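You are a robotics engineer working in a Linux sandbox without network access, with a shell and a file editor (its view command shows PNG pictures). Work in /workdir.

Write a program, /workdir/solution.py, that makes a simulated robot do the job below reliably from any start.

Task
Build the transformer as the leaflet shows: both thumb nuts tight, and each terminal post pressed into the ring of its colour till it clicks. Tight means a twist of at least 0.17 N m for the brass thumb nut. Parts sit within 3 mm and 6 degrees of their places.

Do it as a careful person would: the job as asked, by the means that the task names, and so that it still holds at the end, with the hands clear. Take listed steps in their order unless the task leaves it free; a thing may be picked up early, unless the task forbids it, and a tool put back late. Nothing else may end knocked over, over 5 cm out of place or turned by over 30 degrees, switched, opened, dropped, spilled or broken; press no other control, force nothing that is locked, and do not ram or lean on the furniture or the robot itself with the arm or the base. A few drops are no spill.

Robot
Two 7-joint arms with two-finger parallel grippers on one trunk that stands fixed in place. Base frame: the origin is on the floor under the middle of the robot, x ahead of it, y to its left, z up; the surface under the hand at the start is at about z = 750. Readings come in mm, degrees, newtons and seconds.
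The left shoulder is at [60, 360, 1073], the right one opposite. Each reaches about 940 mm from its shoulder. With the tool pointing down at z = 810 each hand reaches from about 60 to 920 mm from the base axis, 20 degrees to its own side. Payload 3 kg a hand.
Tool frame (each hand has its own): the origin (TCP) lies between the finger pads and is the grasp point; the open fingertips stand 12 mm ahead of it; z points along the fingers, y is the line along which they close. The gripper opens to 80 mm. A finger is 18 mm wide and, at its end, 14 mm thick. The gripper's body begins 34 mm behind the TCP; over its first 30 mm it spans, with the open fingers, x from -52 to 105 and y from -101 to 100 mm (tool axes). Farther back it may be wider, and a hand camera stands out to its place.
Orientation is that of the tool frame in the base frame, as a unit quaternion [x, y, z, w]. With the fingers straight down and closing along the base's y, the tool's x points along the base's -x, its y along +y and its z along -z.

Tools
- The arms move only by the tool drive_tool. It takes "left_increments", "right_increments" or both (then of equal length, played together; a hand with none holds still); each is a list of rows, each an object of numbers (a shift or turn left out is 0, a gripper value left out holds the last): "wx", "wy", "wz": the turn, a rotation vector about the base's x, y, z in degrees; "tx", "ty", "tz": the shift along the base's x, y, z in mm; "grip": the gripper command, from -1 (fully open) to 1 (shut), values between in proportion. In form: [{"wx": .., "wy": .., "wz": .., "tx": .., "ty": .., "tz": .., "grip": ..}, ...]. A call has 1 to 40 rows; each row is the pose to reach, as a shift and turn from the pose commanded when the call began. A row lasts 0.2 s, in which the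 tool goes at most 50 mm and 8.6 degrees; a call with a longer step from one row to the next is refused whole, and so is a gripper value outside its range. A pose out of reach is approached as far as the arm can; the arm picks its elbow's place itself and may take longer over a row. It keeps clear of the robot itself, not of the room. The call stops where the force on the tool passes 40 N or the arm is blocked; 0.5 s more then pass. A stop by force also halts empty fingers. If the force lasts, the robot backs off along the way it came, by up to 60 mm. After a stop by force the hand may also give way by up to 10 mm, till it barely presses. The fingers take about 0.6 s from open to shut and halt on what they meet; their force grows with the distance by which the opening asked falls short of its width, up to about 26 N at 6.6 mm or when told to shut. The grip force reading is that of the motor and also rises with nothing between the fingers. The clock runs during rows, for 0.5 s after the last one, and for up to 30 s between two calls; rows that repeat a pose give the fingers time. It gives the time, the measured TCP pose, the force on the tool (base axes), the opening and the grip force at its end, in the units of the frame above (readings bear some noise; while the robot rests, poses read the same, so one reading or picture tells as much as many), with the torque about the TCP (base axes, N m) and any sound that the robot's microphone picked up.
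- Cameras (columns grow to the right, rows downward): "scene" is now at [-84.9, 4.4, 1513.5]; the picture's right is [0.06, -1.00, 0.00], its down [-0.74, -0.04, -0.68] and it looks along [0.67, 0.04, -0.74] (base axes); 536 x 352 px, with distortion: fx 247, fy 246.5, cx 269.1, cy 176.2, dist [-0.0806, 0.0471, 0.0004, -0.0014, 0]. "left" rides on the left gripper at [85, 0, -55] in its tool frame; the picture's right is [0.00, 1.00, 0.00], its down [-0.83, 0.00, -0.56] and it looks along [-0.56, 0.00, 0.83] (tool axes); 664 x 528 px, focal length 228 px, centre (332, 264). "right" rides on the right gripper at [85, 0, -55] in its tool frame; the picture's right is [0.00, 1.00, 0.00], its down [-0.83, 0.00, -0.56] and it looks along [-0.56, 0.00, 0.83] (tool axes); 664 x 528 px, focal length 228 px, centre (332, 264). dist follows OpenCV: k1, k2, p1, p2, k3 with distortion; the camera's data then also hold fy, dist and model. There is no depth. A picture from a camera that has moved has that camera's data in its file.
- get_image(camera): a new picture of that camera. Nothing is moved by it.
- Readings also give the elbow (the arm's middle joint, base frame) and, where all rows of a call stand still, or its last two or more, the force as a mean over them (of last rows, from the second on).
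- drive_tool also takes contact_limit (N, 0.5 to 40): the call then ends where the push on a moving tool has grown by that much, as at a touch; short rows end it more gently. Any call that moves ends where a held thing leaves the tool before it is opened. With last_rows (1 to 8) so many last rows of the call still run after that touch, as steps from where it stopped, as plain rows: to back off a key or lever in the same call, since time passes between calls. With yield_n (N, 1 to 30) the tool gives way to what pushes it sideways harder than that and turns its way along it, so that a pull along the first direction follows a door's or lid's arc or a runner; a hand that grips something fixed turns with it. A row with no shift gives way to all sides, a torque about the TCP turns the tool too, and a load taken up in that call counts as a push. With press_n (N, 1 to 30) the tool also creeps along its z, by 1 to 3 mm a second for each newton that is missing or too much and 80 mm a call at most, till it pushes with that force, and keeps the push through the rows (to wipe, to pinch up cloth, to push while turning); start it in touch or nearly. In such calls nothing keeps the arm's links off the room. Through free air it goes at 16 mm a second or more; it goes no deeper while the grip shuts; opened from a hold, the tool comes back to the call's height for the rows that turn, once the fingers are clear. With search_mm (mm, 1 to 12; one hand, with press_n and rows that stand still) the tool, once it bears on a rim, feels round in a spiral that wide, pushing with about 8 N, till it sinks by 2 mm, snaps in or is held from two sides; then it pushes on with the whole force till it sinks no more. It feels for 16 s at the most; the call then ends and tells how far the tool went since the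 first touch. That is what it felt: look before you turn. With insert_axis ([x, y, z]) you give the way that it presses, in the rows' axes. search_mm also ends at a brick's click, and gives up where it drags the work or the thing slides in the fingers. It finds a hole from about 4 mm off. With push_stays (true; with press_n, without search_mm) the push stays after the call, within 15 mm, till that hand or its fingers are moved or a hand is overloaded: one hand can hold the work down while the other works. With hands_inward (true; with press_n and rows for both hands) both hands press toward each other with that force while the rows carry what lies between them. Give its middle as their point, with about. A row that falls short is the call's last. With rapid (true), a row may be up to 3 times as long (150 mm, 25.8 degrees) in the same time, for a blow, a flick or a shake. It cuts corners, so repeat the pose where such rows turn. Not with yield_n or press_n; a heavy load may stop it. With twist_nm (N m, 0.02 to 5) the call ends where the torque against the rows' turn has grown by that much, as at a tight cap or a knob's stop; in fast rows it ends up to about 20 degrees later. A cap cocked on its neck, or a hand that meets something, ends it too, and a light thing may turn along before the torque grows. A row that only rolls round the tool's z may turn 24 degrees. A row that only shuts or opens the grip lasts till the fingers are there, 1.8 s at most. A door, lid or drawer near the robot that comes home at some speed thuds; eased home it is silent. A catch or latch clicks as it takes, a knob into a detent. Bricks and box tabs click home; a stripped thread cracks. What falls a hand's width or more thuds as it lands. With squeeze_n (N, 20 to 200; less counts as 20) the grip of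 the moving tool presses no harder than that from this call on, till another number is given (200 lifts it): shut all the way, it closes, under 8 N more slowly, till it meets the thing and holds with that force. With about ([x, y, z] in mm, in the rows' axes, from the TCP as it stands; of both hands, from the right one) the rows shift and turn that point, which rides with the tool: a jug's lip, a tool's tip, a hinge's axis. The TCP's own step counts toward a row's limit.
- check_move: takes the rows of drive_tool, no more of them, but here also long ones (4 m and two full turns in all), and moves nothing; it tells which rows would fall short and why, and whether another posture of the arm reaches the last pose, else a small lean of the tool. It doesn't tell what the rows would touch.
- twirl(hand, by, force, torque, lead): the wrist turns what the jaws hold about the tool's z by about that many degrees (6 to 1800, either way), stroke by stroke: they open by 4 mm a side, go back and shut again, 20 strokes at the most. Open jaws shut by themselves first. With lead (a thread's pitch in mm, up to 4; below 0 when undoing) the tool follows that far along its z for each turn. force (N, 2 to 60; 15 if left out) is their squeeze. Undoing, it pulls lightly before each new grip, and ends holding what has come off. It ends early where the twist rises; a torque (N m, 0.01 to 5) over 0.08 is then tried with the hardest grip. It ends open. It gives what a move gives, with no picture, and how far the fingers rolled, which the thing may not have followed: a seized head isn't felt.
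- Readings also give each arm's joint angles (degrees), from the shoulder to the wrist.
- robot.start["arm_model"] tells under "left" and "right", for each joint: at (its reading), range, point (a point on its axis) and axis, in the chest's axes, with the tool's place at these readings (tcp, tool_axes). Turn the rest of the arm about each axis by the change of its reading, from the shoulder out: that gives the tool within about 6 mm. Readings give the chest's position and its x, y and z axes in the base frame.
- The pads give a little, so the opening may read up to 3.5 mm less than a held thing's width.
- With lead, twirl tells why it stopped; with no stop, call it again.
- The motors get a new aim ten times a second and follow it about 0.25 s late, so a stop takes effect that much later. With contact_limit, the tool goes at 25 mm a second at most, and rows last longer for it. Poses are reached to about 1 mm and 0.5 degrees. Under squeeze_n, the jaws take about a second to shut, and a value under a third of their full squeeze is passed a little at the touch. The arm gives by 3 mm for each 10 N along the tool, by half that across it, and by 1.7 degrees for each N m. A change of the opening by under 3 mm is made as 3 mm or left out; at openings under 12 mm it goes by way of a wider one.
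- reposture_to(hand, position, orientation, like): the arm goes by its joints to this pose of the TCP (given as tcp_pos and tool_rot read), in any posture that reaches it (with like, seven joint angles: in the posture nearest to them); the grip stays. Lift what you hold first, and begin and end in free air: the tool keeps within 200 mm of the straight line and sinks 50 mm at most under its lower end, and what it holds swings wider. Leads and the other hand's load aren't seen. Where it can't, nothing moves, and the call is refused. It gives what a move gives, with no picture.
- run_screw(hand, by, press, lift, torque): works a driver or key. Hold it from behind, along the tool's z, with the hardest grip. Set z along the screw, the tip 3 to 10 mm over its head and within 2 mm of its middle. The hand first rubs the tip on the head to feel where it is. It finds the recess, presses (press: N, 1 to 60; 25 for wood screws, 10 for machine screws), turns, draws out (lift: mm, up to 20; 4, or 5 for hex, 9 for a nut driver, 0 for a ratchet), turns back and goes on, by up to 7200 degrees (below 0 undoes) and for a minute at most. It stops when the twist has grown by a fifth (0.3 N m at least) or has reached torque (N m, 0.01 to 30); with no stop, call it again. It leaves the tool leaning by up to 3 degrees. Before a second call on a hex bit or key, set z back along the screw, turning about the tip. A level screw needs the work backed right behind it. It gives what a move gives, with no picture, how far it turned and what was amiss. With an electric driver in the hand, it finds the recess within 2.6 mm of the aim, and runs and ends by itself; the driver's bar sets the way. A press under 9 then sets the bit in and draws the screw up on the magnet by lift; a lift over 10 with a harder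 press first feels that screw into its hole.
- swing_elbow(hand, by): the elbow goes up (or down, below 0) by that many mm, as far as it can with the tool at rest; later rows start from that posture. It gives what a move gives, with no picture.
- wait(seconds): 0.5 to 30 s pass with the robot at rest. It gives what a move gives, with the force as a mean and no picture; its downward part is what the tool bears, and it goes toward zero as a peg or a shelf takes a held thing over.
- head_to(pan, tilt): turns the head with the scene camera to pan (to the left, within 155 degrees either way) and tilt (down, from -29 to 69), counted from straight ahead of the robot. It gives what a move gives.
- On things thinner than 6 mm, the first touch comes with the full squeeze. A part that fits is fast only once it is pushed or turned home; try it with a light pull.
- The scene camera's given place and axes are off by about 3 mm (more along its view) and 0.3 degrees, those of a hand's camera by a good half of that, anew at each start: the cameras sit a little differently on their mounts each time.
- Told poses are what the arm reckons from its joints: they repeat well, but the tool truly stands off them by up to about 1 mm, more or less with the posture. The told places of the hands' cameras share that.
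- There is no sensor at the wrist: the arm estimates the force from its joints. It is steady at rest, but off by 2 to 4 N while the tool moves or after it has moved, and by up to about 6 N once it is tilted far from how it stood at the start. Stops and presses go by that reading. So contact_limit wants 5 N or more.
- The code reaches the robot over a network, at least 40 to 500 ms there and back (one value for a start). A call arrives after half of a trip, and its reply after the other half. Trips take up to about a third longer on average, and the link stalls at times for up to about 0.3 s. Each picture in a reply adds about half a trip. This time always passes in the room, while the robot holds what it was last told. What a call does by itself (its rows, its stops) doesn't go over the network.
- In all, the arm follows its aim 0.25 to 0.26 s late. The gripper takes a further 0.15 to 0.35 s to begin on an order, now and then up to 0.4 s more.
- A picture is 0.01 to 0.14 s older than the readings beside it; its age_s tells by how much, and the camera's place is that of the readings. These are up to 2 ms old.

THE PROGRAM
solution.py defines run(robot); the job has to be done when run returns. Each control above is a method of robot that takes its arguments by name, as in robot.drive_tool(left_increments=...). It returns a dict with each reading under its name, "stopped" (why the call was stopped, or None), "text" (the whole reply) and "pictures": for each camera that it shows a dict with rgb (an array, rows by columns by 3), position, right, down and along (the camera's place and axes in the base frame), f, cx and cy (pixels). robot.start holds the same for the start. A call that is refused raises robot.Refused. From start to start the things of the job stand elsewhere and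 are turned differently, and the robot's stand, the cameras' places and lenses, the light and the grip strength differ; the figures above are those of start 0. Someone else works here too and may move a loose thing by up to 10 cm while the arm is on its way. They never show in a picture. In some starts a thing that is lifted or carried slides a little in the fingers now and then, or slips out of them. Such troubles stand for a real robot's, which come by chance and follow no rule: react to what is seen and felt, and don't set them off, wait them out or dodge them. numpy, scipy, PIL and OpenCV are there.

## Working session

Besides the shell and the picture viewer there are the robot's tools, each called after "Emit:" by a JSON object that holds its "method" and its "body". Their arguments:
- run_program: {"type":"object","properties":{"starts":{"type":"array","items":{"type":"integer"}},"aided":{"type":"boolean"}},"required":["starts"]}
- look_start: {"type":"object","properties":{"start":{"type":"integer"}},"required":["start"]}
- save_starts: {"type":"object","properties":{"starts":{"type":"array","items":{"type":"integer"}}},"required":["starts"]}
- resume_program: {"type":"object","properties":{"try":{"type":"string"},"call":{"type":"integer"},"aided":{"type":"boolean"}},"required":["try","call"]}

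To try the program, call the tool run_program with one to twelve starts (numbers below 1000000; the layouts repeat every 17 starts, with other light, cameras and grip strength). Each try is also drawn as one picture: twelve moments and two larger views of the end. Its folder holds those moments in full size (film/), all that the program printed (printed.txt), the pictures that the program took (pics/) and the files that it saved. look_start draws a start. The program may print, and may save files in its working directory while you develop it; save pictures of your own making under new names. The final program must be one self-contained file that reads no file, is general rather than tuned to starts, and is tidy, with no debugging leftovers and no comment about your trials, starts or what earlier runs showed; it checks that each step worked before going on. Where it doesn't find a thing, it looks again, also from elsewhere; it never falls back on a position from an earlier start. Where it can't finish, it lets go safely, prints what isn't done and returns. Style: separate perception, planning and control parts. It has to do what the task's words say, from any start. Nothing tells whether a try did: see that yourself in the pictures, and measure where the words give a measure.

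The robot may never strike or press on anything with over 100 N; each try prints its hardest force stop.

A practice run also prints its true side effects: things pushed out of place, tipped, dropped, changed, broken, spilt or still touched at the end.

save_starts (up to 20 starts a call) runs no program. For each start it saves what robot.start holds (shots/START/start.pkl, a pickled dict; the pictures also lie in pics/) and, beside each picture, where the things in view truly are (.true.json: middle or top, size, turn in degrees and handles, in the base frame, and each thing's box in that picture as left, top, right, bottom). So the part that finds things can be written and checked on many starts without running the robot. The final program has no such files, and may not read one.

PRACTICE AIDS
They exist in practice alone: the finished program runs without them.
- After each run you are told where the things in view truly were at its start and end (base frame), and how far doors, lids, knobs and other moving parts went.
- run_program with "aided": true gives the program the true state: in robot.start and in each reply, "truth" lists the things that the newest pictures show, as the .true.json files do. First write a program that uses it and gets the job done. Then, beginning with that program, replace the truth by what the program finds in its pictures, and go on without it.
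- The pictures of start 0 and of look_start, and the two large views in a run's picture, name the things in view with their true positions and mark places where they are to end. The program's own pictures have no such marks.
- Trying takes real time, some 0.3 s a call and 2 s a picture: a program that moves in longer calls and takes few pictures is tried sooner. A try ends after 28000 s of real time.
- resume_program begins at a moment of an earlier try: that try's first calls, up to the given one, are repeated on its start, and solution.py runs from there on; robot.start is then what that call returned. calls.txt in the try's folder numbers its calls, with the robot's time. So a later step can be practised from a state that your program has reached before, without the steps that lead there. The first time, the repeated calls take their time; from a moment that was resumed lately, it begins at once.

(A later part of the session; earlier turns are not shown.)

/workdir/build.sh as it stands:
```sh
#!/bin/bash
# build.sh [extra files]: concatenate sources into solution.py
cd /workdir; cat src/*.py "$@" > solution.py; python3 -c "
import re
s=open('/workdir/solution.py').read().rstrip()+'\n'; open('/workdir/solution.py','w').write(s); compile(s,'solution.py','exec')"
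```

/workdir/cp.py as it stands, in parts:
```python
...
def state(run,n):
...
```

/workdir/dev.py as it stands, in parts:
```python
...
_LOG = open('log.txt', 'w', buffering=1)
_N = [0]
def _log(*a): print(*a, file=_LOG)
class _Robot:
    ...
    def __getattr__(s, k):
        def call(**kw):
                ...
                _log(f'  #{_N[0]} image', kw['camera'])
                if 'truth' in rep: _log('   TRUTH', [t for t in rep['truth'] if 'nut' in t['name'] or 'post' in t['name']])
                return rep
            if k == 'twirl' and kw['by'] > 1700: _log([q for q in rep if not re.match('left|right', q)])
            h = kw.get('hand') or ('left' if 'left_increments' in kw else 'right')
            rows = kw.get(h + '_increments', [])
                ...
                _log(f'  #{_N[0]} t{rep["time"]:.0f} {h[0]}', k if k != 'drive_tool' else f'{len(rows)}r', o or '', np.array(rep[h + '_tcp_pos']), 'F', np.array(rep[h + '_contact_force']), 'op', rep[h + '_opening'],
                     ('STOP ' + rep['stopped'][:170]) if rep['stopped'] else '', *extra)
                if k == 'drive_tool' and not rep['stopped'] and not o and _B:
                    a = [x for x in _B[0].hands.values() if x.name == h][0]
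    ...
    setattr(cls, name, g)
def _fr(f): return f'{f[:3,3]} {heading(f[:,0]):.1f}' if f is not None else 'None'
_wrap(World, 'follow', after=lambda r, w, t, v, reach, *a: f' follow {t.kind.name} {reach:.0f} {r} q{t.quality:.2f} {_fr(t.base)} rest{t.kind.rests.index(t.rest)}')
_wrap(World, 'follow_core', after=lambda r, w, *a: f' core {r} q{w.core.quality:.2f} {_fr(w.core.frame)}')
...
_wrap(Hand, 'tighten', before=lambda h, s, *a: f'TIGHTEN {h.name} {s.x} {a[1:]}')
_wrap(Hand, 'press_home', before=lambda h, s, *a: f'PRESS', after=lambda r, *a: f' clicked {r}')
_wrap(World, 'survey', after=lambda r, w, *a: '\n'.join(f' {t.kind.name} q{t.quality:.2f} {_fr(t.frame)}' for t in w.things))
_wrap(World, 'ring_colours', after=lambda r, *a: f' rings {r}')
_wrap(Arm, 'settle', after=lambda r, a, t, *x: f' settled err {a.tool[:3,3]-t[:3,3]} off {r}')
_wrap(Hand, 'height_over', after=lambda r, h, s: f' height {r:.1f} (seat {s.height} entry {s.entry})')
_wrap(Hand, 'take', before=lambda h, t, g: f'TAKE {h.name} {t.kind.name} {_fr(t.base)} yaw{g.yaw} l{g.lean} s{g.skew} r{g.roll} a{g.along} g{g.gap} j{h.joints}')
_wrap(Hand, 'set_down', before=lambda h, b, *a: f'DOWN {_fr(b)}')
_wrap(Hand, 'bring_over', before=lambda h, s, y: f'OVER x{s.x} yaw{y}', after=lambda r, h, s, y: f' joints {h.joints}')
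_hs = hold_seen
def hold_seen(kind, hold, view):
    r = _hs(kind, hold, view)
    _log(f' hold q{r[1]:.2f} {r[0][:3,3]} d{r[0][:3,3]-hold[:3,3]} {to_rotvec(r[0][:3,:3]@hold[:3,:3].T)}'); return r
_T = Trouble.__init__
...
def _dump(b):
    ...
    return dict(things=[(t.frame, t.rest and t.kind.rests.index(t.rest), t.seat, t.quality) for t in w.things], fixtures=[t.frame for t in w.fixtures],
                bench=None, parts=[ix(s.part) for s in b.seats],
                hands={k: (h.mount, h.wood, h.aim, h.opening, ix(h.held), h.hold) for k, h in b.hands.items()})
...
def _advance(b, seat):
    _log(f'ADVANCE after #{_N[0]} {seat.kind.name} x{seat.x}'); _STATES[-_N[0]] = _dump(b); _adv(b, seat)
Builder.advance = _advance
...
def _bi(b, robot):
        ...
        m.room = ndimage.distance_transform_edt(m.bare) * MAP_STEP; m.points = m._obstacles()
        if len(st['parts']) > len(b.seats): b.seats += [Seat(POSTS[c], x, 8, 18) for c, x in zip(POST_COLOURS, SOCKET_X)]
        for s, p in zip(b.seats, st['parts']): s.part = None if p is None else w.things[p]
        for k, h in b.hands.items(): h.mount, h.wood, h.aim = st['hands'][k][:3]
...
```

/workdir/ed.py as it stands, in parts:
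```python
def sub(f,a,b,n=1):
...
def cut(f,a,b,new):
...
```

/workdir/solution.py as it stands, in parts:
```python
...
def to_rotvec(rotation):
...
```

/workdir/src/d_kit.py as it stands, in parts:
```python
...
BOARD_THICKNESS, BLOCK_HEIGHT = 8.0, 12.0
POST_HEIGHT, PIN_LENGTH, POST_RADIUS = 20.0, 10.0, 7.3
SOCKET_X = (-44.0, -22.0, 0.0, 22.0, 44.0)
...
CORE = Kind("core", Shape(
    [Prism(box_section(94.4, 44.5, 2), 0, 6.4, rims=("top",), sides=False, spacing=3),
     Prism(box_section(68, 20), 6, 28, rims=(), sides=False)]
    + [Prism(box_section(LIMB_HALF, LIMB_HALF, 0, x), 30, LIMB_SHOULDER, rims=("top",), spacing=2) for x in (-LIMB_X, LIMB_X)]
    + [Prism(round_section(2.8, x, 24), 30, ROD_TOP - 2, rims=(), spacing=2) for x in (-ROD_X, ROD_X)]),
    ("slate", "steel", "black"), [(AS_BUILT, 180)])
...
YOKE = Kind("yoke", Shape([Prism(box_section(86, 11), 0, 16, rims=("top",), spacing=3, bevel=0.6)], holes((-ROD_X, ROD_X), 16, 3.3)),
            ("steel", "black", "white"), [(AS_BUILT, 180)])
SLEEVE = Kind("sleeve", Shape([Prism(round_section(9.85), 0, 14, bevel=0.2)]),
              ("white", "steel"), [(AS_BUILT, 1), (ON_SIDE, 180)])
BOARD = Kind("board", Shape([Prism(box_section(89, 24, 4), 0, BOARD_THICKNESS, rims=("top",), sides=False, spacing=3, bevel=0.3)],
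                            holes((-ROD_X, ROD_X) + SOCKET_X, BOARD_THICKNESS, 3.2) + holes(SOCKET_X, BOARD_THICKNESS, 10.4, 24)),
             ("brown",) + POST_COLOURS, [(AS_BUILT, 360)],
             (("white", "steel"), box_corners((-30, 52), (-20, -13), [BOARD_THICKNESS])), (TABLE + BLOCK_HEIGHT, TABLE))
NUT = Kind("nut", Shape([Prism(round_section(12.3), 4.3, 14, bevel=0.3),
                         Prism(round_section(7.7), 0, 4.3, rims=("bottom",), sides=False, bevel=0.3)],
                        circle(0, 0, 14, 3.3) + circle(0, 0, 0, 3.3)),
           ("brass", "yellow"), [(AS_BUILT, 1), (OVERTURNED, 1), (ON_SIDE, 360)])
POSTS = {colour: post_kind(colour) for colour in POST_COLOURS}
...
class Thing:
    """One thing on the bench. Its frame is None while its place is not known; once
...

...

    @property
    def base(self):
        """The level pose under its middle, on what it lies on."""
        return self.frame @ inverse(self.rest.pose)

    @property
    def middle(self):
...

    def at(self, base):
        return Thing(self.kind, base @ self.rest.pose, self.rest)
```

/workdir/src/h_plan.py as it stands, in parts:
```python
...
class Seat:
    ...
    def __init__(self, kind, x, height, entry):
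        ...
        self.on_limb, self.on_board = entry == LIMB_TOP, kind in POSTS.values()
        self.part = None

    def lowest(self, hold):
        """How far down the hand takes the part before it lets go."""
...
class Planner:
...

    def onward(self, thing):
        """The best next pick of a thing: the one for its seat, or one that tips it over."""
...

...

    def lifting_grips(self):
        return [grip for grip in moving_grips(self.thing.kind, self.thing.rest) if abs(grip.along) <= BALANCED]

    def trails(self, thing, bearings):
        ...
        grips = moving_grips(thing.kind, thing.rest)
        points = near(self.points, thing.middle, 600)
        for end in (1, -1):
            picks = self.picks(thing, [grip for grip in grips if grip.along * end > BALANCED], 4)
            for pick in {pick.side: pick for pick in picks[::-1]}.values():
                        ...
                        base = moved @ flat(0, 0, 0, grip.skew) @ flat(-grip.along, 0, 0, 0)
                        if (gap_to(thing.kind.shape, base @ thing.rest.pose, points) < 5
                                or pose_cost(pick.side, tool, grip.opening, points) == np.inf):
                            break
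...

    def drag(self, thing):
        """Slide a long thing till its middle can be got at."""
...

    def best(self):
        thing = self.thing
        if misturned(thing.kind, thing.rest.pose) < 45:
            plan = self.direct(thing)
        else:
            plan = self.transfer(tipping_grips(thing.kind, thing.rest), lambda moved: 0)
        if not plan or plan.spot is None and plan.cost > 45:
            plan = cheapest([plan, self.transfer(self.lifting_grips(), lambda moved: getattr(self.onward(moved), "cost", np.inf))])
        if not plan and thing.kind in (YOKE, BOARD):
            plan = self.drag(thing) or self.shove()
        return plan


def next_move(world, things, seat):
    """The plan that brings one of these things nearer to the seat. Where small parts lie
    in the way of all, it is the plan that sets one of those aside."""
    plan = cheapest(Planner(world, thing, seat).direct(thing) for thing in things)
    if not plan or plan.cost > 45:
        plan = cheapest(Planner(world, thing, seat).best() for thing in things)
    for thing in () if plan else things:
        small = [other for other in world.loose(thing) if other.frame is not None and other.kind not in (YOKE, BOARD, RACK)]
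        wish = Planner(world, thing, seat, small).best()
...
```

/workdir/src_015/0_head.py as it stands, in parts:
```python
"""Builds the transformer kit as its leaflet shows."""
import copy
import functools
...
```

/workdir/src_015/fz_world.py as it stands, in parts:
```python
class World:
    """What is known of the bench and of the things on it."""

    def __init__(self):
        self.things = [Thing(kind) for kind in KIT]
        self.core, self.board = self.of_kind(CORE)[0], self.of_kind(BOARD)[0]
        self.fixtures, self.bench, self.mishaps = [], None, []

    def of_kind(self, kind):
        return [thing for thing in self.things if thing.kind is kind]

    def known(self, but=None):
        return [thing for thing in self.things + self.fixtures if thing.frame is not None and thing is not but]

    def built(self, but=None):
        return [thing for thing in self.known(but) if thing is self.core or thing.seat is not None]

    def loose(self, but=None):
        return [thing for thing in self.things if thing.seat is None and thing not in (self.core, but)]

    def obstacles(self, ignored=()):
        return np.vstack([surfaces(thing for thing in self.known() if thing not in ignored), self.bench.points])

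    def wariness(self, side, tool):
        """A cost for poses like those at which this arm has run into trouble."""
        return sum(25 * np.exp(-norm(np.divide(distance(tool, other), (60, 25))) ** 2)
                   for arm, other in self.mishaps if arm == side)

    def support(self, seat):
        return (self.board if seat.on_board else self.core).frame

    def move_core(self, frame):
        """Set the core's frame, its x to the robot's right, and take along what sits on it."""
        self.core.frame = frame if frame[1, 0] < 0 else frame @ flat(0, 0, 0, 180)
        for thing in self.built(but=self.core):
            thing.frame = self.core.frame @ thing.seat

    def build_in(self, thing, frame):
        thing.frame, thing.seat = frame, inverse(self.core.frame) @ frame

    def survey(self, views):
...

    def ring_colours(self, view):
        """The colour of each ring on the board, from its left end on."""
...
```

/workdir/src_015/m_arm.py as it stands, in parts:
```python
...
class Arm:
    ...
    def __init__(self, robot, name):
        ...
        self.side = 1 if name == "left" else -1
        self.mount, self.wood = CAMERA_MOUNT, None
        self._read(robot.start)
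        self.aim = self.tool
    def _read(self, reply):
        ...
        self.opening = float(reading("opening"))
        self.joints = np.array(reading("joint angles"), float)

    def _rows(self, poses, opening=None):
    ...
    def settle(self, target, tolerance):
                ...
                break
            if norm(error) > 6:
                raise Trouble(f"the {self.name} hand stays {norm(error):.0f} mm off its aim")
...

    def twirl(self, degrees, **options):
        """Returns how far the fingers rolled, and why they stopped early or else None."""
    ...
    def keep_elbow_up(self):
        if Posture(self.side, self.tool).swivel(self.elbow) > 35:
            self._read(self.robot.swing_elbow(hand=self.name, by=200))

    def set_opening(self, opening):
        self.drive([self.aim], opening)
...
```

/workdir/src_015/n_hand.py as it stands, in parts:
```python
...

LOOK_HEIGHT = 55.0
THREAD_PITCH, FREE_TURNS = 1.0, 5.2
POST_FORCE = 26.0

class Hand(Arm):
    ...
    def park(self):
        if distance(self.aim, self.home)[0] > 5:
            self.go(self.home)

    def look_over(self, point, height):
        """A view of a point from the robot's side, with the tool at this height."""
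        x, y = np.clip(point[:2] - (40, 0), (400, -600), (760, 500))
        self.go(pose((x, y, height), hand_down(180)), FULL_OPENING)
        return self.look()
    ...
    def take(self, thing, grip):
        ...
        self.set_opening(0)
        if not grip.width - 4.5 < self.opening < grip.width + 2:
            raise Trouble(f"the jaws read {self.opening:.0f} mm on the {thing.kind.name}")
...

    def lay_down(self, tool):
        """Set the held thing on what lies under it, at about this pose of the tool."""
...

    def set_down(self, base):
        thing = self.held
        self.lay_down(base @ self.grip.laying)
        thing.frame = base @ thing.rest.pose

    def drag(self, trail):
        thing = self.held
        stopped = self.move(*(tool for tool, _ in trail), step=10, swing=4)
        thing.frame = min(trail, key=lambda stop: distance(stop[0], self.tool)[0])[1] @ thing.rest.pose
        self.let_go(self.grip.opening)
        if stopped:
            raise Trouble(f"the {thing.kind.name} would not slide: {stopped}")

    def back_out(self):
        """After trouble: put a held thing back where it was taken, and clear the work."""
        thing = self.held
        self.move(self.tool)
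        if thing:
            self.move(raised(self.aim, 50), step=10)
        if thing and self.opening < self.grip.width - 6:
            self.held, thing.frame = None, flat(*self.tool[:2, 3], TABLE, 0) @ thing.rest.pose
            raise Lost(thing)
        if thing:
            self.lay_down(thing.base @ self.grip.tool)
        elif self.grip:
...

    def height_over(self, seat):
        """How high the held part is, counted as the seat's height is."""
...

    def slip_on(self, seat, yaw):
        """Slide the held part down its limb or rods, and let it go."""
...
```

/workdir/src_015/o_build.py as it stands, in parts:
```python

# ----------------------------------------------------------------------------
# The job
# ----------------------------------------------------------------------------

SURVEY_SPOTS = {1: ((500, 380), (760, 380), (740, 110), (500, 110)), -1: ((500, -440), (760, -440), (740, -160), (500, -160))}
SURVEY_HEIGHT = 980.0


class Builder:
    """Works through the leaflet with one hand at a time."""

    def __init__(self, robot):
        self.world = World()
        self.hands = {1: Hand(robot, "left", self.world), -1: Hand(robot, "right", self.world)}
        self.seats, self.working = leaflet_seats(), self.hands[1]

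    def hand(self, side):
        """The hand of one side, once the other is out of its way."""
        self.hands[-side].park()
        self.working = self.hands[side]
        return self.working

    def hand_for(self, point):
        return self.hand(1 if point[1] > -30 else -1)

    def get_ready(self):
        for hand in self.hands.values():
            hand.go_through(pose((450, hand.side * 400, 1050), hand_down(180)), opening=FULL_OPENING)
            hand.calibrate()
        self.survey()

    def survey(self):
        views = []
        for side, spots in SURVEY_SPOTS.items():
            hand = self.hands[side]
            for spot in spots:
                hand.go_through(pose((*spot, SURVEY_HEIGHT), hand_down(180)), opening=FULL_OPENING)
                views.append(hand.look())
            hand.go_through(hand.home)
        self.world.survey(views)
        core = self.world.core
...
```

```bash
cd /workdir && python3 - <<'E'
from ed import *
cut('fz','class World:','    def ring_colours','''class World:
    """What is known of the bench and of the things on it."""

    def __init__(self):
        self.things = [Thing(kind) for kind in KIT]
        self.core, self.board = self.of_kind(CORE)[0], self.of_kind(BOARD)[0]
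        self.fixtures, self.bench, self.mishaps = [], None, []

    def of_kind(self, kind):
        return [thing for thing in self.things if thing.kind is kind]

    def missing(self):
        return [thing for thing in self.things if thing.frame is None]

    def known(self, but=None):
        return [thing for thing in self.things + self.fixtures if thing.frame is not None and thing is not but]

    def built(self, but=None):
        return [thing for thing in self.known(but) if thing is self.core or thing.seat is not None]

    def loose(self):
        return [thing for thing in self.things if thing.frame is not None and thing.seat is None and thing is not self.core]

    def obstacles(self, ignored=()):
        return np.vstack([surfaces(thing for thing in self.known() if thing not in ignored), self.bench.points])

    def wariness(self, side, tool):
        """A cost for poses like those at which this arm has run into trouble."""
        return sum(25 * np.exp(-norm(np.divide(distance(tool, other), (60, 25))) ** 2)
                   for arm, other in self.mishaps if arm == side)

    def support(self, seat):
        return (self.board if seat.on_board else self.core).frame

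    def move_core(self, frame):
        """Stand the core at a frame, its x to the robot's right, and take along what sits on it."""
        self.core.frame = flat(*frame[:2, 3], TABLE, wrap(heading(frame[:, 0]) + 90, 180) - 90)
        for thing in self.built(but=self.core):
            thing.frame = self.core.frame @ thing.seat

    def build_in(self, thing, seat, yaw):
        thing.frame = self.support(seat) @ flat(seat.x, 0, seat.height, yaw)
        thing.seat, seat.part = inverse(self.core.frame) @ thing.frame, thing

    def survey(self, views):
        """Find all that is missing, and map the rest of the bench."""
        find_things(self.missing(), self.known(), views, SURVEY_AREA, 2.0, 0.45, any_rest=self.bench is not None)
        if self.board in self.loose() and self.board.base[2, 3] > TABLE + 1 and not self.fixtures:
            self.fixtures.append(Thing(BLOCK, raised(self.board.base, -BLOCK_HEIGHT), BLOCK.rests[0]))
        if self.core.frame is not None:
            self.move_core(self.core.frame)
        self.bench = BenchMap(views, self.known())

    def review(self, views, point):
        """Check the loose things round a point, and look there for those that are missing."""
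        for thing in self.loose():
            if norm((thing.middle - point)[:2]) < 100 + thing.kind.shape.radius:
                sight = Sight(views, self.known(thing))
                if sight.showing(thing):
                    seen = sight.check(thing)
                    thing.frame = seen.frame if seen.quality > 0.45 else None
        find_things(self.missing(), self.known(), views, area_round(point, 250), 2.0, 0.55, any_rest=True)

    def find_perched(self, thing, views, point):
        """Look round a point for a missing thing that lies on other things, or leans on them."""
        kind = thing.kind
        sight = Sight(views, [other for other in self.known() if other.kind.colours[0] in kind.colours])
        tops = {2 * round(apply(other.frame, prism.corners)[:, 2].max() / 2) for other in self.known()
                for prism in other.kind.shape.prisms[:2] if norm((other.middle - point)[:2]) < 220}
        sightings = [seen for level in tops | {TABLE + 3} for rest in kind.rests
                     for seen in sight.search(kind, rest, level, area_round(point, 170), 2.0 + kind.shape.radius / 50, 1)]
        seen = max(sightings, key=lambda seen: seen.quality, default=Thing(kind))
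        if seen.quality > 0.35:
            thing.frame, thing.rest, thing.quality = seen.frame, seen.rest, seen.quality

    def follow(self, thing, view, reach):
        """Find a loose thing again within reach of its last place. Returns whether it is there."""
        sight, seen = Sight([view], self.known(thing)), Thing(thing.kind)
        if thing.perched:
            sight = Sight([view])
        else:
            find_things([seen], sight.known, [view], area_round(thing.middle, reach), 1.5, 0.55, any_rest=True)
        seen = max(seen, sight.check(thing), key=lambda seen: seen.quality + 0.05 * (seen.rest is thing.rest))
        if seen.quality <= (0.3 if thing.perched else 0.55):
            return False
        if thing.kind is NUT and seen.rest.level:
            faces = [sight.check(Thing(NUT, seen.base @ rest.pose, rest)) for rest in NUT.rests[:2]]
            seen = faces[int(shows_collar(faces[0].base, view))]
        turned = heading((inverse(thing.base) @ seen.base)[:, 0])
        base = seen.base @ flat(0, 0, 0, wrap(turned, seen.rest.period) - turned)
        thing.frame, thing.rest, thing.quality = base @ seen.rest.pose, seen.rest, seen.quality
        return True

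    def follow_core(self, view, hiding=()):
        """Fit the core anew, by the board once that is on. Returns whether it is still about where it was."""
        thing = self.core if self.board.seat is None else self.board
        others = [(other.kind.shape, other.frame) for other in self.built(but=thing)] + list(hiding)
        fits = [refine(thing.kind.shape, thing.frame @ flat(x, y, 0, 0), [view], (2, 2, 1, 0.01, 0.01, 1), others)
                for x, y in ((0, 0), (3, 3), (3, -3), (-3, 3), (-3, -3))]
        frame, self.core.quality = max(fits, key=lambda fit: fit[1] + 0.05 * (fit is fits[0]))
        if self.core.quality > 0.45:
            self.move_core(frame)
        return self.core.quality > 0.45

    def find_core(self, view):
        """Find the core again, with all that sits on it. Returns whether the view shows it."""
        thing, last = self.core if self.board.seat is None else self.board, self.core.frame
        sightings = Sight([view]).search(thing.kind, thing.rest, thing.frame[2, 3], area_round(thing.middle, 250), 3.0, 4)
        fits = []
        for frame in [last] + [seen.frame for seen in sightings]:
            self.move_core(frame)
            if self.follow_core(view) and self.follow_core(view):
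                fits.append((self.core.quality, self.core.frame))
        self.move_core(max(fits, key=lambda fit: fit[0], default=(0, last))[1])
        return bool(fits)

    def height_seen(self, seat, view):
        """How far above its seat the view shows a part that was put on; None if it is not there."""
        others = [(other.kind.shape, other.frame) for other in self.built(but=seat.part)]
        fits = [refine(seat.kind.shape, raised(seat.part.frame, height), [view], (0.3, 0.3, 2, 0.2, 0.2, 1), others)
                for height in np.arange(0, seat.entry - seat.height + 2, 3)]
        frame, seat.part.quality = max(fits, key=lambda fit: fit[1] + 0.1 * (fit is fits[0]))
        return frame[2, 3] - seat.part.frame[2, 3] if seat.part.quality > 0.55 else None

''')
sub('d','''    def at(self, base):''','''    @property
    def perched(self):
        """Whether it has come to lie on some other thing."""
        return all(abs(self.base[2, 3] - level) > 1 for level in self.kind.levels)

    def at(self, base):''')

# ---- planning
sub('h','''        self.part = None

''','''        self.part, self.firm, self.turns = None, False, 0

    @property
    def filled(self):
        return self.part is not None and self.part.seat is not None

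''')
sub('h','''    def onward(self, thing):''','''    def free_spot(self, side, grip):
        """The nearest good spot to put the thing out of the hand; else where it was taken from."""
        spots = filter(None, itertools.islice(self.spots(side, grip), 120))
        return min(spots, key=lambda spot: spot[0], default=(0, self.thing.base))[1]

    def onward(self, thing):''')
sub('h','''        return [grip for grip in moving_grips(self.thing.kind, self.thing.rest) if abs(grip.along) <= BALANCED]
''','''        return [grip for grip in moving_grips(self.thing.kind, self.thing.rest) if abs(grip.along) <= off_middle]
''')
sub('h','def lifting_grips(self):','def lifting_grips(self, off_middle=BALANCED):')
sub('h','''        points = near(self.points, thing.middle, 600)
        for end in (1, -1):''','''        points = near(self.points, thing.middle, 600)
        least_gap = min(5.0, gap_to(thing.kind.shape, thing.frame, points) - 0.5)
        for end in (1, -1):''')
sub('h','''base @ thing.rest.pose, points) < 5
                                or pose_cost''','''base @ thing.rest.pose, points) < least_gap
                                or pose_cost''')
cut('h','    def best(self):','def next_move','''    def best(self):
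        def onward_cost(moved):
            return getattr(self.onward(moved), "cost", np.inf)

        thing, plan = self.thing, None
        if misturned(thing.kind, thing.rest.pose) >= 45:
            plan = self.transfer(tipping_grips(thing.kind, thing.rest), lambda moved: 0)
        elif not thing.perched:
            plan = self.direct(thing)
        if not plan or plan.spot is None and plan.cost > 45:
            plan = cheapest([plan, self.transfer(self.lifting_grips(), onward_cost)])
        if not plan and thing.kind in (YOKE, BOARD):
            plan = self.drag(thing) or self.shove()
        if not plan and thing.kind is BOARD:
            plan = self.transfer(self.lifting_grips(60), onward_cost)
        return plan


''')
sub('h','''Planner(world, thing, seat).direct(thing) for thing in things)''','''Planner(world, thing, seat).direct(thing) for thing in things if not thing.perched)''')
sub('h','''[other for other in world.loose(thing) if other.frame is not None and other.kind not in (YOKE, BOARD, RACK)]''','''[other for other in world.loose() if other is not thing and other.kind not in (YOKE, BOARD, RACK)]''')

# ---- arm
sub('m','''        self.mount, self.wood = CAMERA_MOUNT, None
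''','''        self.mount, self.wood, self.clicked = CAMERA_MOUNT, None, False
''')
sub('m','''        self.joints = np.array(reading("joint angles"), float)
''','''        self.clicked |= bool(re.search("heard:.*(snap|click)", reply.get("text", "")))
''')
sub('m','''            if norm(error) > 6:''','''            if norm(error) > 10:''')
sub('m','''    def twirl(self, degrees, **options):''','''    def take_bearings(self):
        """In free air the tool stands where it is commanded; a push leaves the aim off from that."""
        if distance(self.aim, self.tool)[0] > 1.5:
            self.aim = pose(self.tool[:3, 3], self.aim[:3, :3])

    def twirl(self, degrees, **options):''')
sub('m','''by=200))
''','''by=200))
            self.aim = self.tool
''')

# ---- hand
sub('n','''THREAD_PITCH, FREE_TURNS = 1.0, 5.2
POST_FORCE = 26.0''','''THREAD_PITCH, FREE_TURNS, NUT_OPENING = 1.0, 5.2, 39.0
TIGHT = 0.17''')
sub('n','''            self.go(self.home)
''','''            self.go(self.home)
            self.take_bearings()
''')
sub('n','''        if not grip.width - 4.5 < self.opening < grip.width + 2:''','''        if not (grip.width - 4.5 < self.opening < grip.width + 2 or thing.perched and self.opening > 5):''')
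cut('n','    def lay_down(self, tool):','    def drag(','''    def set_down(self, base):
        """Lower the held thing till it lies on the bench at this base, and let it go."""
        thing, tool = self.held, raised(base @ self.grip.laying, 0.5)
        self.go(raised(tool, 30))
        self.feel_to(tool)
        thing.frame = base @ thing.rest.pose
        self.let_go(self.grip.opening)
        if not self.world.follow(thing, self.look(), 60 + thing.kind.shape.radius):
            raise Lost(thing)

''')
cut('n','    def back_out(self):','    def height_over','''    def back_out(self):
        """After trouble: ease off, and rise clear of the work with what is still held."""
        self.move(self.tool)
        if self.held and self.opening < 2.5:
            self.held.frame = self.held = None
        if self.grip and not self.held:
            self.set_opening(max(self.opening, self.grip.opening))
        self.move(raised(self.aim, np.clip(TABLE + 230 - self.tool[2, 3], 0, LOOK_HEIGHT)), step=10)
        self.take_bearings()

''')
cut('n','    def slip_on(self, seat, yaw):',None,'''    def leave_on(self, seat, yaw):
        self.world.build_in(self.held, seat, yaw)
        self.held, seat.firm, seat.turns = None, False, 0

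    def slip_on(self, seat, yaw):
        """Slide the held part down its limb or rods, and let it go."""
        tool = self.bring_over(seat, yaw)
        self.feel_to(tool(seat.entry - 11), step=1.5)
        if self.height_over(seat) > seat.entry - 6:
            self.press(8, search_mm=4)
            if self.height_over(seat) > seat.entry - 6:
                raise Trouble(f"the {seat.kind.name} does not go on")
        for _ in range(2):
            above = self.height_over(seat) - seat.lowest(self.hold)
            if above > 2.5:
                self.feel_to(raised(self.aim, -above))
        above = self.height_over(seat) - seat.height
        self.leave_on(seat, yaw)
        self.let_go(self.grip.width + 9)
        if seat.on_limb:
            above = self.world.height_seen(seat, self.look())
        seat.firm = above is not None and above < 2.5

    def plug_in(self, seat, yaw):
        """Stand the held post in its socket, and let it go."""
        tool = self.bring_over(seat, yaw)
        self.clicked = False
        self.feel_to(tool(seat.lowest(self.hold)), step=1.5)
        if self.height_over(seat) > seat.entry - 2.5:
            self.press(8, search_mm=3)
            if self.height_over(seat) > seat.entry - 2.5:
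                raise Trouble(f"the {seat.kind.name} does not find its socket")
        self.leave_on(seat, yaw)
        self.let_go(self.grip.width + 7)

    def press_home(self, seat):
        """Press a part down with the fingertips, astride of the limb or rod that it is on."""
        top, travel = seat.height + seat.kind.height + FINGERTIP, seat.entry - seat.height

        def tool(yaw, above):
            return self.world.support(seat) @ pose((seat.x, 0, top + above), hand_down(yaw))

        yaws = [180 * (seat.x < 0)] if seat.on_limb else [0, 180]
        yaw = min(yaws, key=lambda yaw: Posture(self.side, tool(yaw, 0)).strain)
        self.go(tool(yaw, travel + 35), 26 if seat.on_limb else 9 if seat.kind is SLEEVE else 0)
        self.sight_core()
        offset = self.settle(tool(yaw, travel + 5), 0.8)
        self.feel_to(shifted(tool(yaw, -5), offset), step=2)
        if self.tool[2, 3] < tool(yaw, -3.5)[2, 3]:
            raise Lost(seat.part)
        for force in (26, 30) if seat.on_board else (10,):
            if not (seat.on_board and self.clicked):
                self.press(force, rows=10)
        above = self.tool[2, 3] - tool(yaw, 0)[2, 3]
        self.move(raised(self.aim, travel + 45), step=15)
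        self.take_bearings()
        if seat.on_limb:
            above = self.world.height_seen(seat, self.look())
            if above is None:
                raise Lost(seat.part)
        seat.firm = above < 2.5 and (self.clicked or not seat.on_board)
        if not seat.firm:
            raise Trouble(f"the {seat.kind.name} does not go home; it stands {above:.0f} mm high")

    def screw_on(self, seat, yaw):
        """Set the held nut on its rod and run it down till it nearly bears."""
        tool = self.bring_over(seat, yaw)
        self.feel_to(tool(seat.entry - 5), step=1.5)
        if self.height_over(seat) > seat.entry - 0.5:
            self.press(8, search_mm=3)
        self.leave_on(seat, yaw)
        self.run_down(seat, 360 * FREE_TURNS, 0.15)
        seat.firm = True
        self.let_go(NUT_OPENING)

    def run_down(self, seat, degrees, torque):
        """Turn a nut with a light grip, so far or till its twist reaches the torque."""
        while degrees > 30:
            rolled, stopped = self.twirl(min(degrees, 1800), force=15, torque=torque, lead=THREAD_PITCH)
            if stopped and "nothing" in stopped:
                raise Lost(seat.part)
            degrees = 0 if stopped else degrees - max(rolled, 90)

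    def resists(self, seat, torque):
        """Whether the nut between the open jaws bears this twist."""
        self.move(self.aim @ flat(0, 0, 0, -15))
        self.set_opening(0)
        if self.opening < 18:
            raise Lost(seat.part)
        stopped = self.move(self.aim @ flat(0, 0, 0, 8), swing=1, twist_nm=torque)
        self.set_opening(NUT_OPENING)
        return "torque" in (stopped or "")

    def tighten(self, seat, hold, yaw, fully):
        """Turn a nut till it just bears, or fully: till the hardest grip slips on it and it
        has stood the test of its twist twice running."""
        def tool():
            return seat.tool(self.world.support(seat), hold, yaw, seat.height + 0.5)

        self.go(raised(tool(), LOOK_HEIGHT), NUT_OPENING)
        self.sight_core()
        self.go_through(raised(tool(), 22), step=15)
        self.settle(tool(), 0.6)
        if fully:
            tests = []
            while tests[-2:] != [True, True]:
                if len(tests) == 12:
                    raise Trouble("the nut does not come tight")
                self.twirl(180, force=60, torque=0.6)
                tests.append(self.resists(seat, TIGHT))
        else:
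            self.run_down(seat, 900, 0.07)
        self.let_go(NUT_OPENING)
''')
sub('h','self.part, self.firm, self.turns = None, False, 0','self.part, self.firm, self.snug, self.tight = None, False, False, False')
sub('n','self.held, seat.firm, seat.turns = None, False, 0','self.held, seat.firm, seat.snug, seat.tight = None, False, False, False')
sub('n','''            self.run_down(seat, 900, 0.07)
        self.let_go(NUT_OPENING)''','''            self.run_down(seat, 900, 0.07)
        seat.snug, seat.tight = True, fully
        self.let_go(NUT_OPENING)''')
open('src/o_build.py','w').write('''

# ----------------------------------------------------------------------------
# The job
# ----------------------------------------------------------------------------

SURVEY_SPOTS = {1: ((500, 380), (760, 380), (740, 110), (500, 110)), -1: ((500, -440), (760, -440), (740, -160), (500, -160))}
SURVEY_SHIFTS, SURVEY_HEIGHT = ((0, 0), (-70, 90), (-40, -70)), 980.0
TRIES_A_STEP = 20


class Builder:
    """Works through the leaflet with one hand at a time."""

    def __init__(self, robot):
        self.world = World()
        self.hands = {1: Hand(robot, "left", self.world), -1: Hand(robot, "right", self.world)}
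        self.working, self.troubles = self.hands[1], (Trouble, robot.Refused)
        self.seats, self.post_seats = leaflet_seats(), []
        self.shifts = itertools.cycle(SURVEY_SHIFTS)
        self.core_seen, self.doubt = False, None

    def hand(self, side):
        """The hand of one side, once the other is out of its way."""
        self.working = self.hands[-side]
        self.working.park()
        self.working = self.hands[side]
        return self.working

    def look_over(self, point):
        return self.hand(1 if point[1] > -30 else -1).look_over(point)

    def get_ready(self):
        for hand in self.hands.values():
            self.working = hand
            hand.go_through(pose((450, hand.side * 400, 1050), hand_down(180)), opening=FULL_OPENING)
            hand.calibrate()
            hand.go_through(hand.home)
        for _ in SURVEY_SHIFTS:
            self.survey()
            if not self.world.missing():
                break

    def survey(self):
        """Look over the whole bench, each time from other spots."""
        views, shift = [], next(self.shifts)
        self.working.park()
        for side, spots in SURVEY_SPOTS.items():
            hand = self.hand(side)
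            for spot in spots:
                hand.go_through(pose((*np.add(spot, shift), SURVEY_HEIGHT), hand_down(180)), opening=FULL_OPENING)
                views.append(hand.look())
            hand.go_through(hand.home)
        self.world.survey(views)

    def look_again(self, point):
        """Account for all things after trouble at a point: near it, on other things, then anywhere."""
        views = []
        for shift in ((0, 0, 0), (70, 110, 0), (70, -110, 0)):
            views.append(self.look_over(point + shift))
            self.world.review(views, point)
            if not self.world.missing():
                return
        self.survey()
        for thing in self.world.missing():
            self.world.find_perched(thing, views, point)

    def locate_core(self):
        core = self.world.core
        if core.frame is None:
            self.survey()
        self.core_seen = core.frame is not None and self.world.find_core(self.look_over(core.middle + (0, next(self.shifts)[1], 0)))
        if not self.core_seen:
            raise Trouble("the core is not to be seen")

    def advance(self, seat):
        """Make one move toward filling a seat."""
        parts = [thing for thing in self.world.loose() if thing.kind is seat.kind]
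        plan = next_move(self.world, parts, seat)
        if not plan:
            self.survey()
            raise Trouble(f"there is no way to get at a {seat.kind.name}")
        hand = self.hand(plan.side)
        if not hand.take(plan.thing, plan.grip):
            return
        if plan.trail:
            hand.drag(plan.trail)
        elif plan.spot is not None:
            hand.set_down(plan.spot)
        else:
            cost, yaw = Planner(self.world, plan.thing, seat).seating(hand.side, hand.hold, plan.grip.width)
            if cost == np.inf:
                raise Trouble(f"the {seat.kind.name} cannot be put on as it is held")
            (hand.plug_in if seat.on_board else hand.screw_on if seat.kind is NUT else hand.slip_on)(seat, yaw)

    def secure(self, seat):
        if seat.kind is NUT:
            seat.firm = True
        else:
            self.hand(seat.side).press_home(seat)

    def tighten(self, seat, fully):
        grip = fitting_grips(NUT, NUT.rests[0])[0]
        planner = Planner(self.world, seat.part, seat)
        ways = {side: planner.seating(side, grip.hold, NUT_OPENING) for side in self.hands}
        side = min(ways, key=lambda side: ways[side][0] + 15 * (side != self.working.side))
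        self.hand(side).tighten(seat, grip.hold, ways[side][1], fully)

    def read_rings(self):
        view = self.look_over(self.world.board.middle + (0, next(self.shifts)[1] / 2, 0))
        if not self.world.follow_core(view):
            raise Lost(self.world.core)
        colours = self.world.ring_colours(view)
        if not colours:
            raise Trouble("the colours of the board's rings are not to be made out")
        self.post_seats = [Seat(POSTS[colour], x, BOARD_THICKNESS, BOARD_THICKNESS + PIN_LENGTH) for colour, x in zip(colours, SOCKET_X)]

    def steps_left(self):
        """What is still to do, in its order, as (words, action, arguments)."""
        def filling(seats):
            for seat in seats:
                if not seat.filled:
                    yield f"put on {seat}", self.advance, (seat,)
                elif not seat.firm:
                    yield f"press home {seat}", self.secure, (seat,)

        if self.world.bench is None:
            yield "look over the bench", self.get_ready, ()
        if not self.core_seen:
            yield "find the core", self.locate_core, ()
        yield from filling(self.seats)
        first, second = self.seats[-2:]
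        if not second.snug:
            yield f"turn down {second}", self.tighten, (second, False)
        for seat in (first, second):
            if not seat.tight:
                yield f"tighten {seat}", self.tighten, (seat, True)
        if not self.post_seats:
            yield "put the posts into their rings", self.read_rings, ()
        yield from filling(self.post_seats)

    def note(self, trouble):
        """Take in what a trouble means; the clearing up comes before the next step."""
        hand, lost = self.working, getattr(trouble, "thing", None)
        self.doubt = hand.tool[:3, 3] if lost is None else lost.middle
        if lost is self.world.core:
            self.core_seen = False
        elif lost:
            lost.frame = lost.seat = None
            return
        if not hand.dropped:
            self.world.mishaps.append((hand.side, hand.aim))

    def empty_hand(self):
        hand = self.working
        hand.back_out()
        if hand.held:
            hand.set_down(Planner(self.world, hand.held, None).free_spot(hand.side, hand.grip))

    def clear_up(self):
        self.empty_hand()
        if self.world.bench is not None:
            self.look_again(self.doubt)
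        self.doubt = None

    def build(self):
        """Do step after step, and clear up after each trouble. Returns the last trouble if it has to give up."""
        tries, trouble = collections.Counter(), None
        while step := next(self.steps_left(), None):
            words, action, arguments = step
            if tries[words] >= TRIES_A_STEP:
                return trouble or f"no progress in trying to {words}"
            tries[words] += 1
            try:
                if self.doubt is None:
                    action(*arguments)
                else:
                    self.clear_up()
            except self.troubles as caught:
                trouble = caught
                self.note(trouble)
        return None

    def stand_down(self):
        """Put down what is held, and take both hands clear of the work."""
        for _ in range(3):
            try:
                if self.doubt is not None:
                    self.empty_hand()
                return self.working.park()
            except self.troubles as trouble:
                self.note(trouble)
        return None


def run(robot):
    builder = Builder(robot)
    try:
        trouble = builder.build()
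    finally:
        builder.stand_down()
    if trouble:
        print(f"Stopped: {trouble}. Not done:", "; ".join(words for words, *_ in builder.steps_left()))
    else:
        print("The transformer is built: both nuts are tight and all five posts have clicked home.")
''')
sub('0','import copy','import collections\nimport copy')
sub('n','''    def look_over(self, point, height):
        """A view of a point from the robot's side, with the tool at this height."""''','''    @property
    def dropped(self):
        return self.held is not None and self.opening < 2.5

    def look_over(self, point):
        """A view of a point from above and from the robot's side."""''')
sub('n','self.go(pose((x, y, height), hand_down(180)), FULL_OPENING)','self.go(pose((x, y, OVERVIEW_HEIGHT), hand_down(180)), FULL_OPENING)')
sub('n','LOOK_HEIGHT = 55.0','LOOK_HEIGHT, OVERVIEW_HEIGHT = 55.0, 960.0')
sub('n','''        if self.held and self.opening < 2.5:
            self.held.frame = self.held = None''','''        if self.dropped:
            self.held.frame = self.held = None''')
sub('n','''        self.held, seat.firm, seat.snug, seat.tight = None, False, False, False''','''        seat.side, seat.firm, seat.snug, seat.tight = self.side, seat.kind is NUT, False, False
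        self.held = None''')
sub('n','''        seat.firm = True
        self.let_go(NUT_OPENING)''','''        self.let_go(NUT_OPENING)''')
sub('o','''        if seat.kind is NUT:
            seat.firm = True
        else:
            self.hand(seat.side).press_home(seat)''','''        self.hand(seat.side).press_home(seat)''')
sub('h','''        self.part, self.firm, self.snug, self.tight = None, False, False, False
''','''        self.part = self.side = None
        self.firm = self.snug = self.tight = False

    def __str__(self):
        if self.on_board or not self.x:
            return f"the {self.kind.name}"
        return f"the {'left' if self.x < 0 else 'right'} {self.kind.name} at {self.height:.0f} mm"
''')
E
grep -n "joints" src/*.py | head
```

```text
src/m_arm.py:99:        """Come down on a pose and make up for what the sticking joints leave undone.
```

```bash
cd /workdir && python3 - <<'E'
from ed import *
sub('fz','''        return np.vstack([surfaces(thing for thing in self.known() if thing not in ignored), self.bench.points])''','''        points = surfaces(thing for thing in self.known() if thing not in ignored)
        return np.vstack([points, self.bench.points]) if self.bench else points''')
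sub('n','''        for force in (26, 30) if seat.on_board else (10,):
            if not (seat.on_board and self.clicked):
                self.press(force, rows=10)
''','''        self.press(26 if seat.on_board else 10, rows=10)
        if seat.on_board and not self.clicked:
            self.press(30, rows=10)
''')
f='dev.py'
sub(f,'''                if 'truth' in rep: _log('   TRUTH', [t for t in rep['truth'] if 'nut' in t['name'] or 'post' in t['name']])
''','''                _TR[:] = rep.get('truth', [])
''')
sub(f,'_N = [0]','_N = [0]; _TR = []')
sub(f,'''            if k == 'twirl' and kw['by'] > 1700: _log([q for q in rep if not re.match('left|right', q)])
''','')
cut(f,"                if k == 'drive_tool' and not rep['stopped']","            return rep\n        return call","")
sub(f,"rep['stopped'][:170]","rep['stopped'].split('; the comm')[0][:130]")
sub(f,"j{h.joints}","")
sub(f,", after=lambda r, h, s, y: f' joints {h.joints}')",")")
sub(f,"before=lambda h, s, *a: f'PRESS', after=lambda r, *a: f' clicked {r}')","before=lambda h, s, *a: f'PRESS')\n_wrap(Hand, 'resists', after=lambda r, *a: f' resists {r}')\n_wrap(World, 'review', after=lambda r, w, *a: f' review missing {[t.kind.name for t in w.missing()]} ' + _vs(w))\n_wrap(World, 'find_perched', after=lambda r, w, t, *a: f' perched {t.kind.name} q{t.quality:.2f} {_fr(t.frame)}')\n_wrap(Builder, 'clear_up', before=lambda b: f'CLEAR {b.doubt}')")
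sub(f,"def _fr(f)",'''def _true(kind, middle):
    ts = [t for t in _TR if kind.name.split()[-1] in t['name'] and kind.name.split()[0] in t['name']]
    if not ts: return ''
    t = min(ts, key=lambda t: norm(t['centre'] - middle))
    return f" TRUE{np.array(t['centre']) - middle} tilt{t.get('tilt')}"
def _mid(kind, frame): return apply(frame, (kind.shape.corners.min(0) + kind.shape.corners.max(0)) / 2)
def _vs(w):
    off = []
    for t in _TR:
        ds = [norm(_mid(k.kind, k.frame) - t['centre']) for k in w.known() if k.kind.name.split()[-1] in t['name']]
        if re.search('spacer|coil|yoke|sleeve|board|nut|post', t['name']) and min(ds, default=99) > 5: off.append((t['name'], t['centre'], t.get('tilt')))
    return f'OFF{off}' if off else ''
def _fr(f)''')
sub(f,"rest{t.kind.rests.index(t.rest)}')","rest{t.kind.rests.index(t.rest)}' + _true(t.kind, _mid(t.kind, t.frame)))")
sub(f,"{to_rotvec(r[0][:3,:3]@hold[:3,:3].T)}')","{to_rotvec(r[0][:3,:3]@hold[:3,:3].T)}' + _true(kind, _mid(kind, view.tool @ r[0])))")
sub(f,"after=lambda r, w, *a: '\\n'.join(f' {t.kind.name} q{t.quality:.2f} {_fr(t.frame)}' for t in w.things))","after=lambda r, w, *a: 'SURVEY ' + '; '.join(f'{t.kind.name} q{t.quality:.2f}' for t in w.things if t.frame is None or t.quality < 0.6) + f' missing {[t.kind.name for t in w.missing()]}')")
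sub(f,"parts=[ix(s.part) for s in b.seats]","parts=[(ix(s.part), s.side, s.firm, s.snug, s.tight) for s in b.seats + b.post_seats]")
sub(f,"b.seats += [Seat(","b.post_seats = [Seat(")
sub(f,"for s, p in zip(b.seats, st['parts']): s.part = None if p is None else w.things[p]","b.core_seen = True\n        for s, p in zip(b.seats + b.post_seats, st['parts']): s.part = None if p[0] is None else w.things[p[0]]; s.side, s.firm, s.snug, s.tight = p[1:]")
sub(f,"_log(f'ADVANCE after #{_N[0]} {seat.kind.name} x{seat.x}')","_log(f'ADVANCE after #{_N[0]} {seat}')")
E
./build.sh dev.py; python3 -m pyflakes solution.py 2>&1 | head; cat t12.py | head -50
cat > t25.py <<'E'
from cp import *
import time
S,bare=pickle.load(open('runs/015_start5/states.pkl','rb'))
th=S[-257]['things']; th[1]=(th[1][0],0,)+th[1][2:]
pickle.dump((S,bare),open('runs/015_start5/states.pkl','wb'))
w,st=state('015_start5',-257)
seat=[s for s in leaflet_seats() if s.kind is BOARD][0]
t=time.time(); p=next_move(w,[w.board],seat); print(time.time()-t, p and (p.side,p.cost,p.grip.along,p.grip.lean,p.spot,p.trail and len(p.trail)))
E
OMP_NUM_THREADS=1 python3 t25.py
```

```text
python3.13: No module named pyflakes
from t7 import *
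import time,os
KN={k.name:k for k in KIT}
class FakeBench:
    def __init__(s,foot,y0):
        P=[(foot+h*LEAFLET_LEAN,y,750+h) for y in np.arange(y0-215,y0+216,8) for h in np.arange(0,270,12)]
        P+=[(foot+h*LEAFLET_LEAN+d,y,750+h) for y in(y0-215,y0+215) for h in np.arange(0,270,12) for d in np.arange(0,170-h*.62,10)]
        s.points=np.array(P,float)
    def room_at(s,p): return min(430-p[1],p[0]-320)
FAKE={1:(940,70),3:(938,-94),4:(940,20),6:(848,-130),7:(848,-70),8:(840,47),12:(842,-147),13:(880,15),14:(890,10),15:(840,-130),16:(890,-30)}
def world_of(s):
    W=World()
    if s in FAKE:
        for t in truth(s):
            k=KN[NAMES.get(t['name'],t['name'].replace(' terminal',''))]
            th=[x for x in W.of_kind(k) if x.frame is None][0]; th.rest=k.rests[0]; th.frame=flat(*t['centre'][:2],750,t['yaw'])@th.rest.pose
        W.move_core(W.core.frame); W.bench=FakeBench(*FAKE[s])
        r=W.of_kind(RACK)[0]; r.rest=RACK.rests[0]; r.frame=flat(W.board.middle[0]-72,W.board.middle[1]-10,750,-90)
        W.fixtures.append(Thing(BLOCK,W.board.base,BLOCK.rests[0]))
    else:
        f=f'/tmp/w{s}.pkl'
        if not os.path.exists(f):
            W.survey(survey(f'005_start{s}')); pickle.dump(([t.frame for t in W.things],W.bench),open(f,'wb')); W=World()
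        fr,W.bench=pickle.load(open(f,'rb'))
        for t,x in zip(W.things,fr): t.frame,t.rest=x,t.kind.rests[0]
        W.fixtures.append(Thing(BLOCK,W.board.base,BLOCK.rests[0]))
    return W
def simulate(W):
    out=[]
    seats=leaflet_seats()+[Seat(POSTS[c],x,8,18) for c,x in zip(POST_COLOURS,SOCKET_X)]
    for seat in seats:
        c=[t for t in W.of_kind(seat.kind) if t.seat is None and t.frame is not None]
        if not c: continue
        txt=seat.kind.name[:3]+':'; t0=time.time()
        for k in range(7):
            p=next_move(W,c,seat)
            if not p: txt+='NONE'; break
            txt+='' if p.thing in c else '!'+p.thing.kind.name[:3]; c=[p.thing] if p.thing in c else c; g=p.grip; sd='LR'[p.side<0]; d=(f'l{g.lean:.0f}' if g.lean else '')+(f's{g.skew:.0f}' if g.skew else '')+(f'a{g.along:.0f}' if g.along else '')+(f'r{g.roll:.0f}' if g.roll else '')+(f'g{g.gap:.0f}' if g.gap<7 else '')
            if p.spot is not None: txt+=f'{sd}{d}>'; p.thing.frame=p.spot@p.thing.rest.pose
            elif p.trail: txt+=f'{sd}{d}~{len(p.trail)*15}>'; p.thing.frame=p.trail[-1][1]@p.thing.rest.pose
            else:
                txt+=f'{sd}{d}'+(f'({p.cost:.0f})' if p.cost>25 else ''); W.build_in(p.thing,W.support(seat)@flat(seat.x,0,seat.height,0)); break
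        out.append(txt+(f'[{time.time()-t0:.0f}s]' if time.time()-t0>3 else ''))
    return ' '.join(o for o in out if not re.fullmatch(r'...:[LR](l-15|l-50)?(>[LR](l-50)?)?',o))
if __name__=='__main__':
    for s in map(int,sys.argv[1:]): print(s,simulate(world_of(s)),flush=True)
3.847402811050415 (-1, np.float64(74.30843957455973), -60, -30, array([[  1.,   0.,   0., 515.],
       [  0.,   1.,   0., -25.],
       [  0.,   0.,   1., 750.],
       [  0.,   0.,   0.,   1.]]), None)
```

```bash
cd /workdir && cat > lint.py <<'E'
import ast,builtins,re,sys,glob
src=''.join(open(f).read() for f in sorted(glob.glob('/workdir/src/*.py'))); T=ast.parse(src)
defined=set(dir(builtins)); attrs=set()
for n in ast.walk(T):
    if isinstance(n,(ast.FunctionDef,ast.ClassDef)): defined.add(n.name); attrs.add(n.name)
    elif isinstance(n,ast.Name) and isinstance(n.ctx,ast.Store): defined.add(n.id)
    elif isinstance(n,ast.arg): defined.add(n.arg)
    elif isinstance(n,ast.alias): defined.add((n.asname or n.name).split('.')[0])
    elif isinstance(n,ast.ExceptHandler) and n.name: defined.add(n.name)
    elif isinstance(n,ast.Attribute) and isinstance(n.ctx,ast.Store): attrs.add(n.attr)
loads={n.id for n in ast.walk(T) if isinstance(n,ast.Name) and isinstance(n.ctx,ast.Load)}
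aloads={n.attr for n in ast.walk(T) if isinstance(n,ast.Attribute) and isinstance(n.ctx,ast.Load)}
print('undefined',loads-defined)
print('unused names',defined-set(dir(builtins))-loads-aloads-{'run','_','__init__','__add__','__getitem__','__len__','__str__'})
print('unused attrs',attrs-aloads-loads-{'run','__init__','__add__','__getitem__','__len__','__str__'})
own={n.attr for n in ast.walk(T) if isinstance(n,ast.Attribute) and isinstance(n.ctx,ast.Load) and not (isinstance(n.value,ast.Name) and n.value.id in('np','cv2','ndimage','itertools','functools','re','Rotation','copy','collections'))}
print('foreign attrs',sorted(own-attrs))
print('long lines',sum(len(l)>140 for l in src.split('\n')), 'lines',src.count('\n'))
E
python3 lint.py
```

```text
undefined set()
unused names set()
unused attrs set()
foreign attrs ['Refused', 'T', 'accumulate', 'append', 'argmax', 'as_euler', 'as_matrix', 'as_rotvec', 'astype', 'drive_tool', 'fromkeys', 'get', 'get_image', 'group', 'insert', 'inv', 'items', 'join', 'max', 'mean', 'min', 'query', 'ravel', 'reshape', 'solve', 'start', 'sum', 'swing_elbow', 'values']
long lines 0 lines 2002
```

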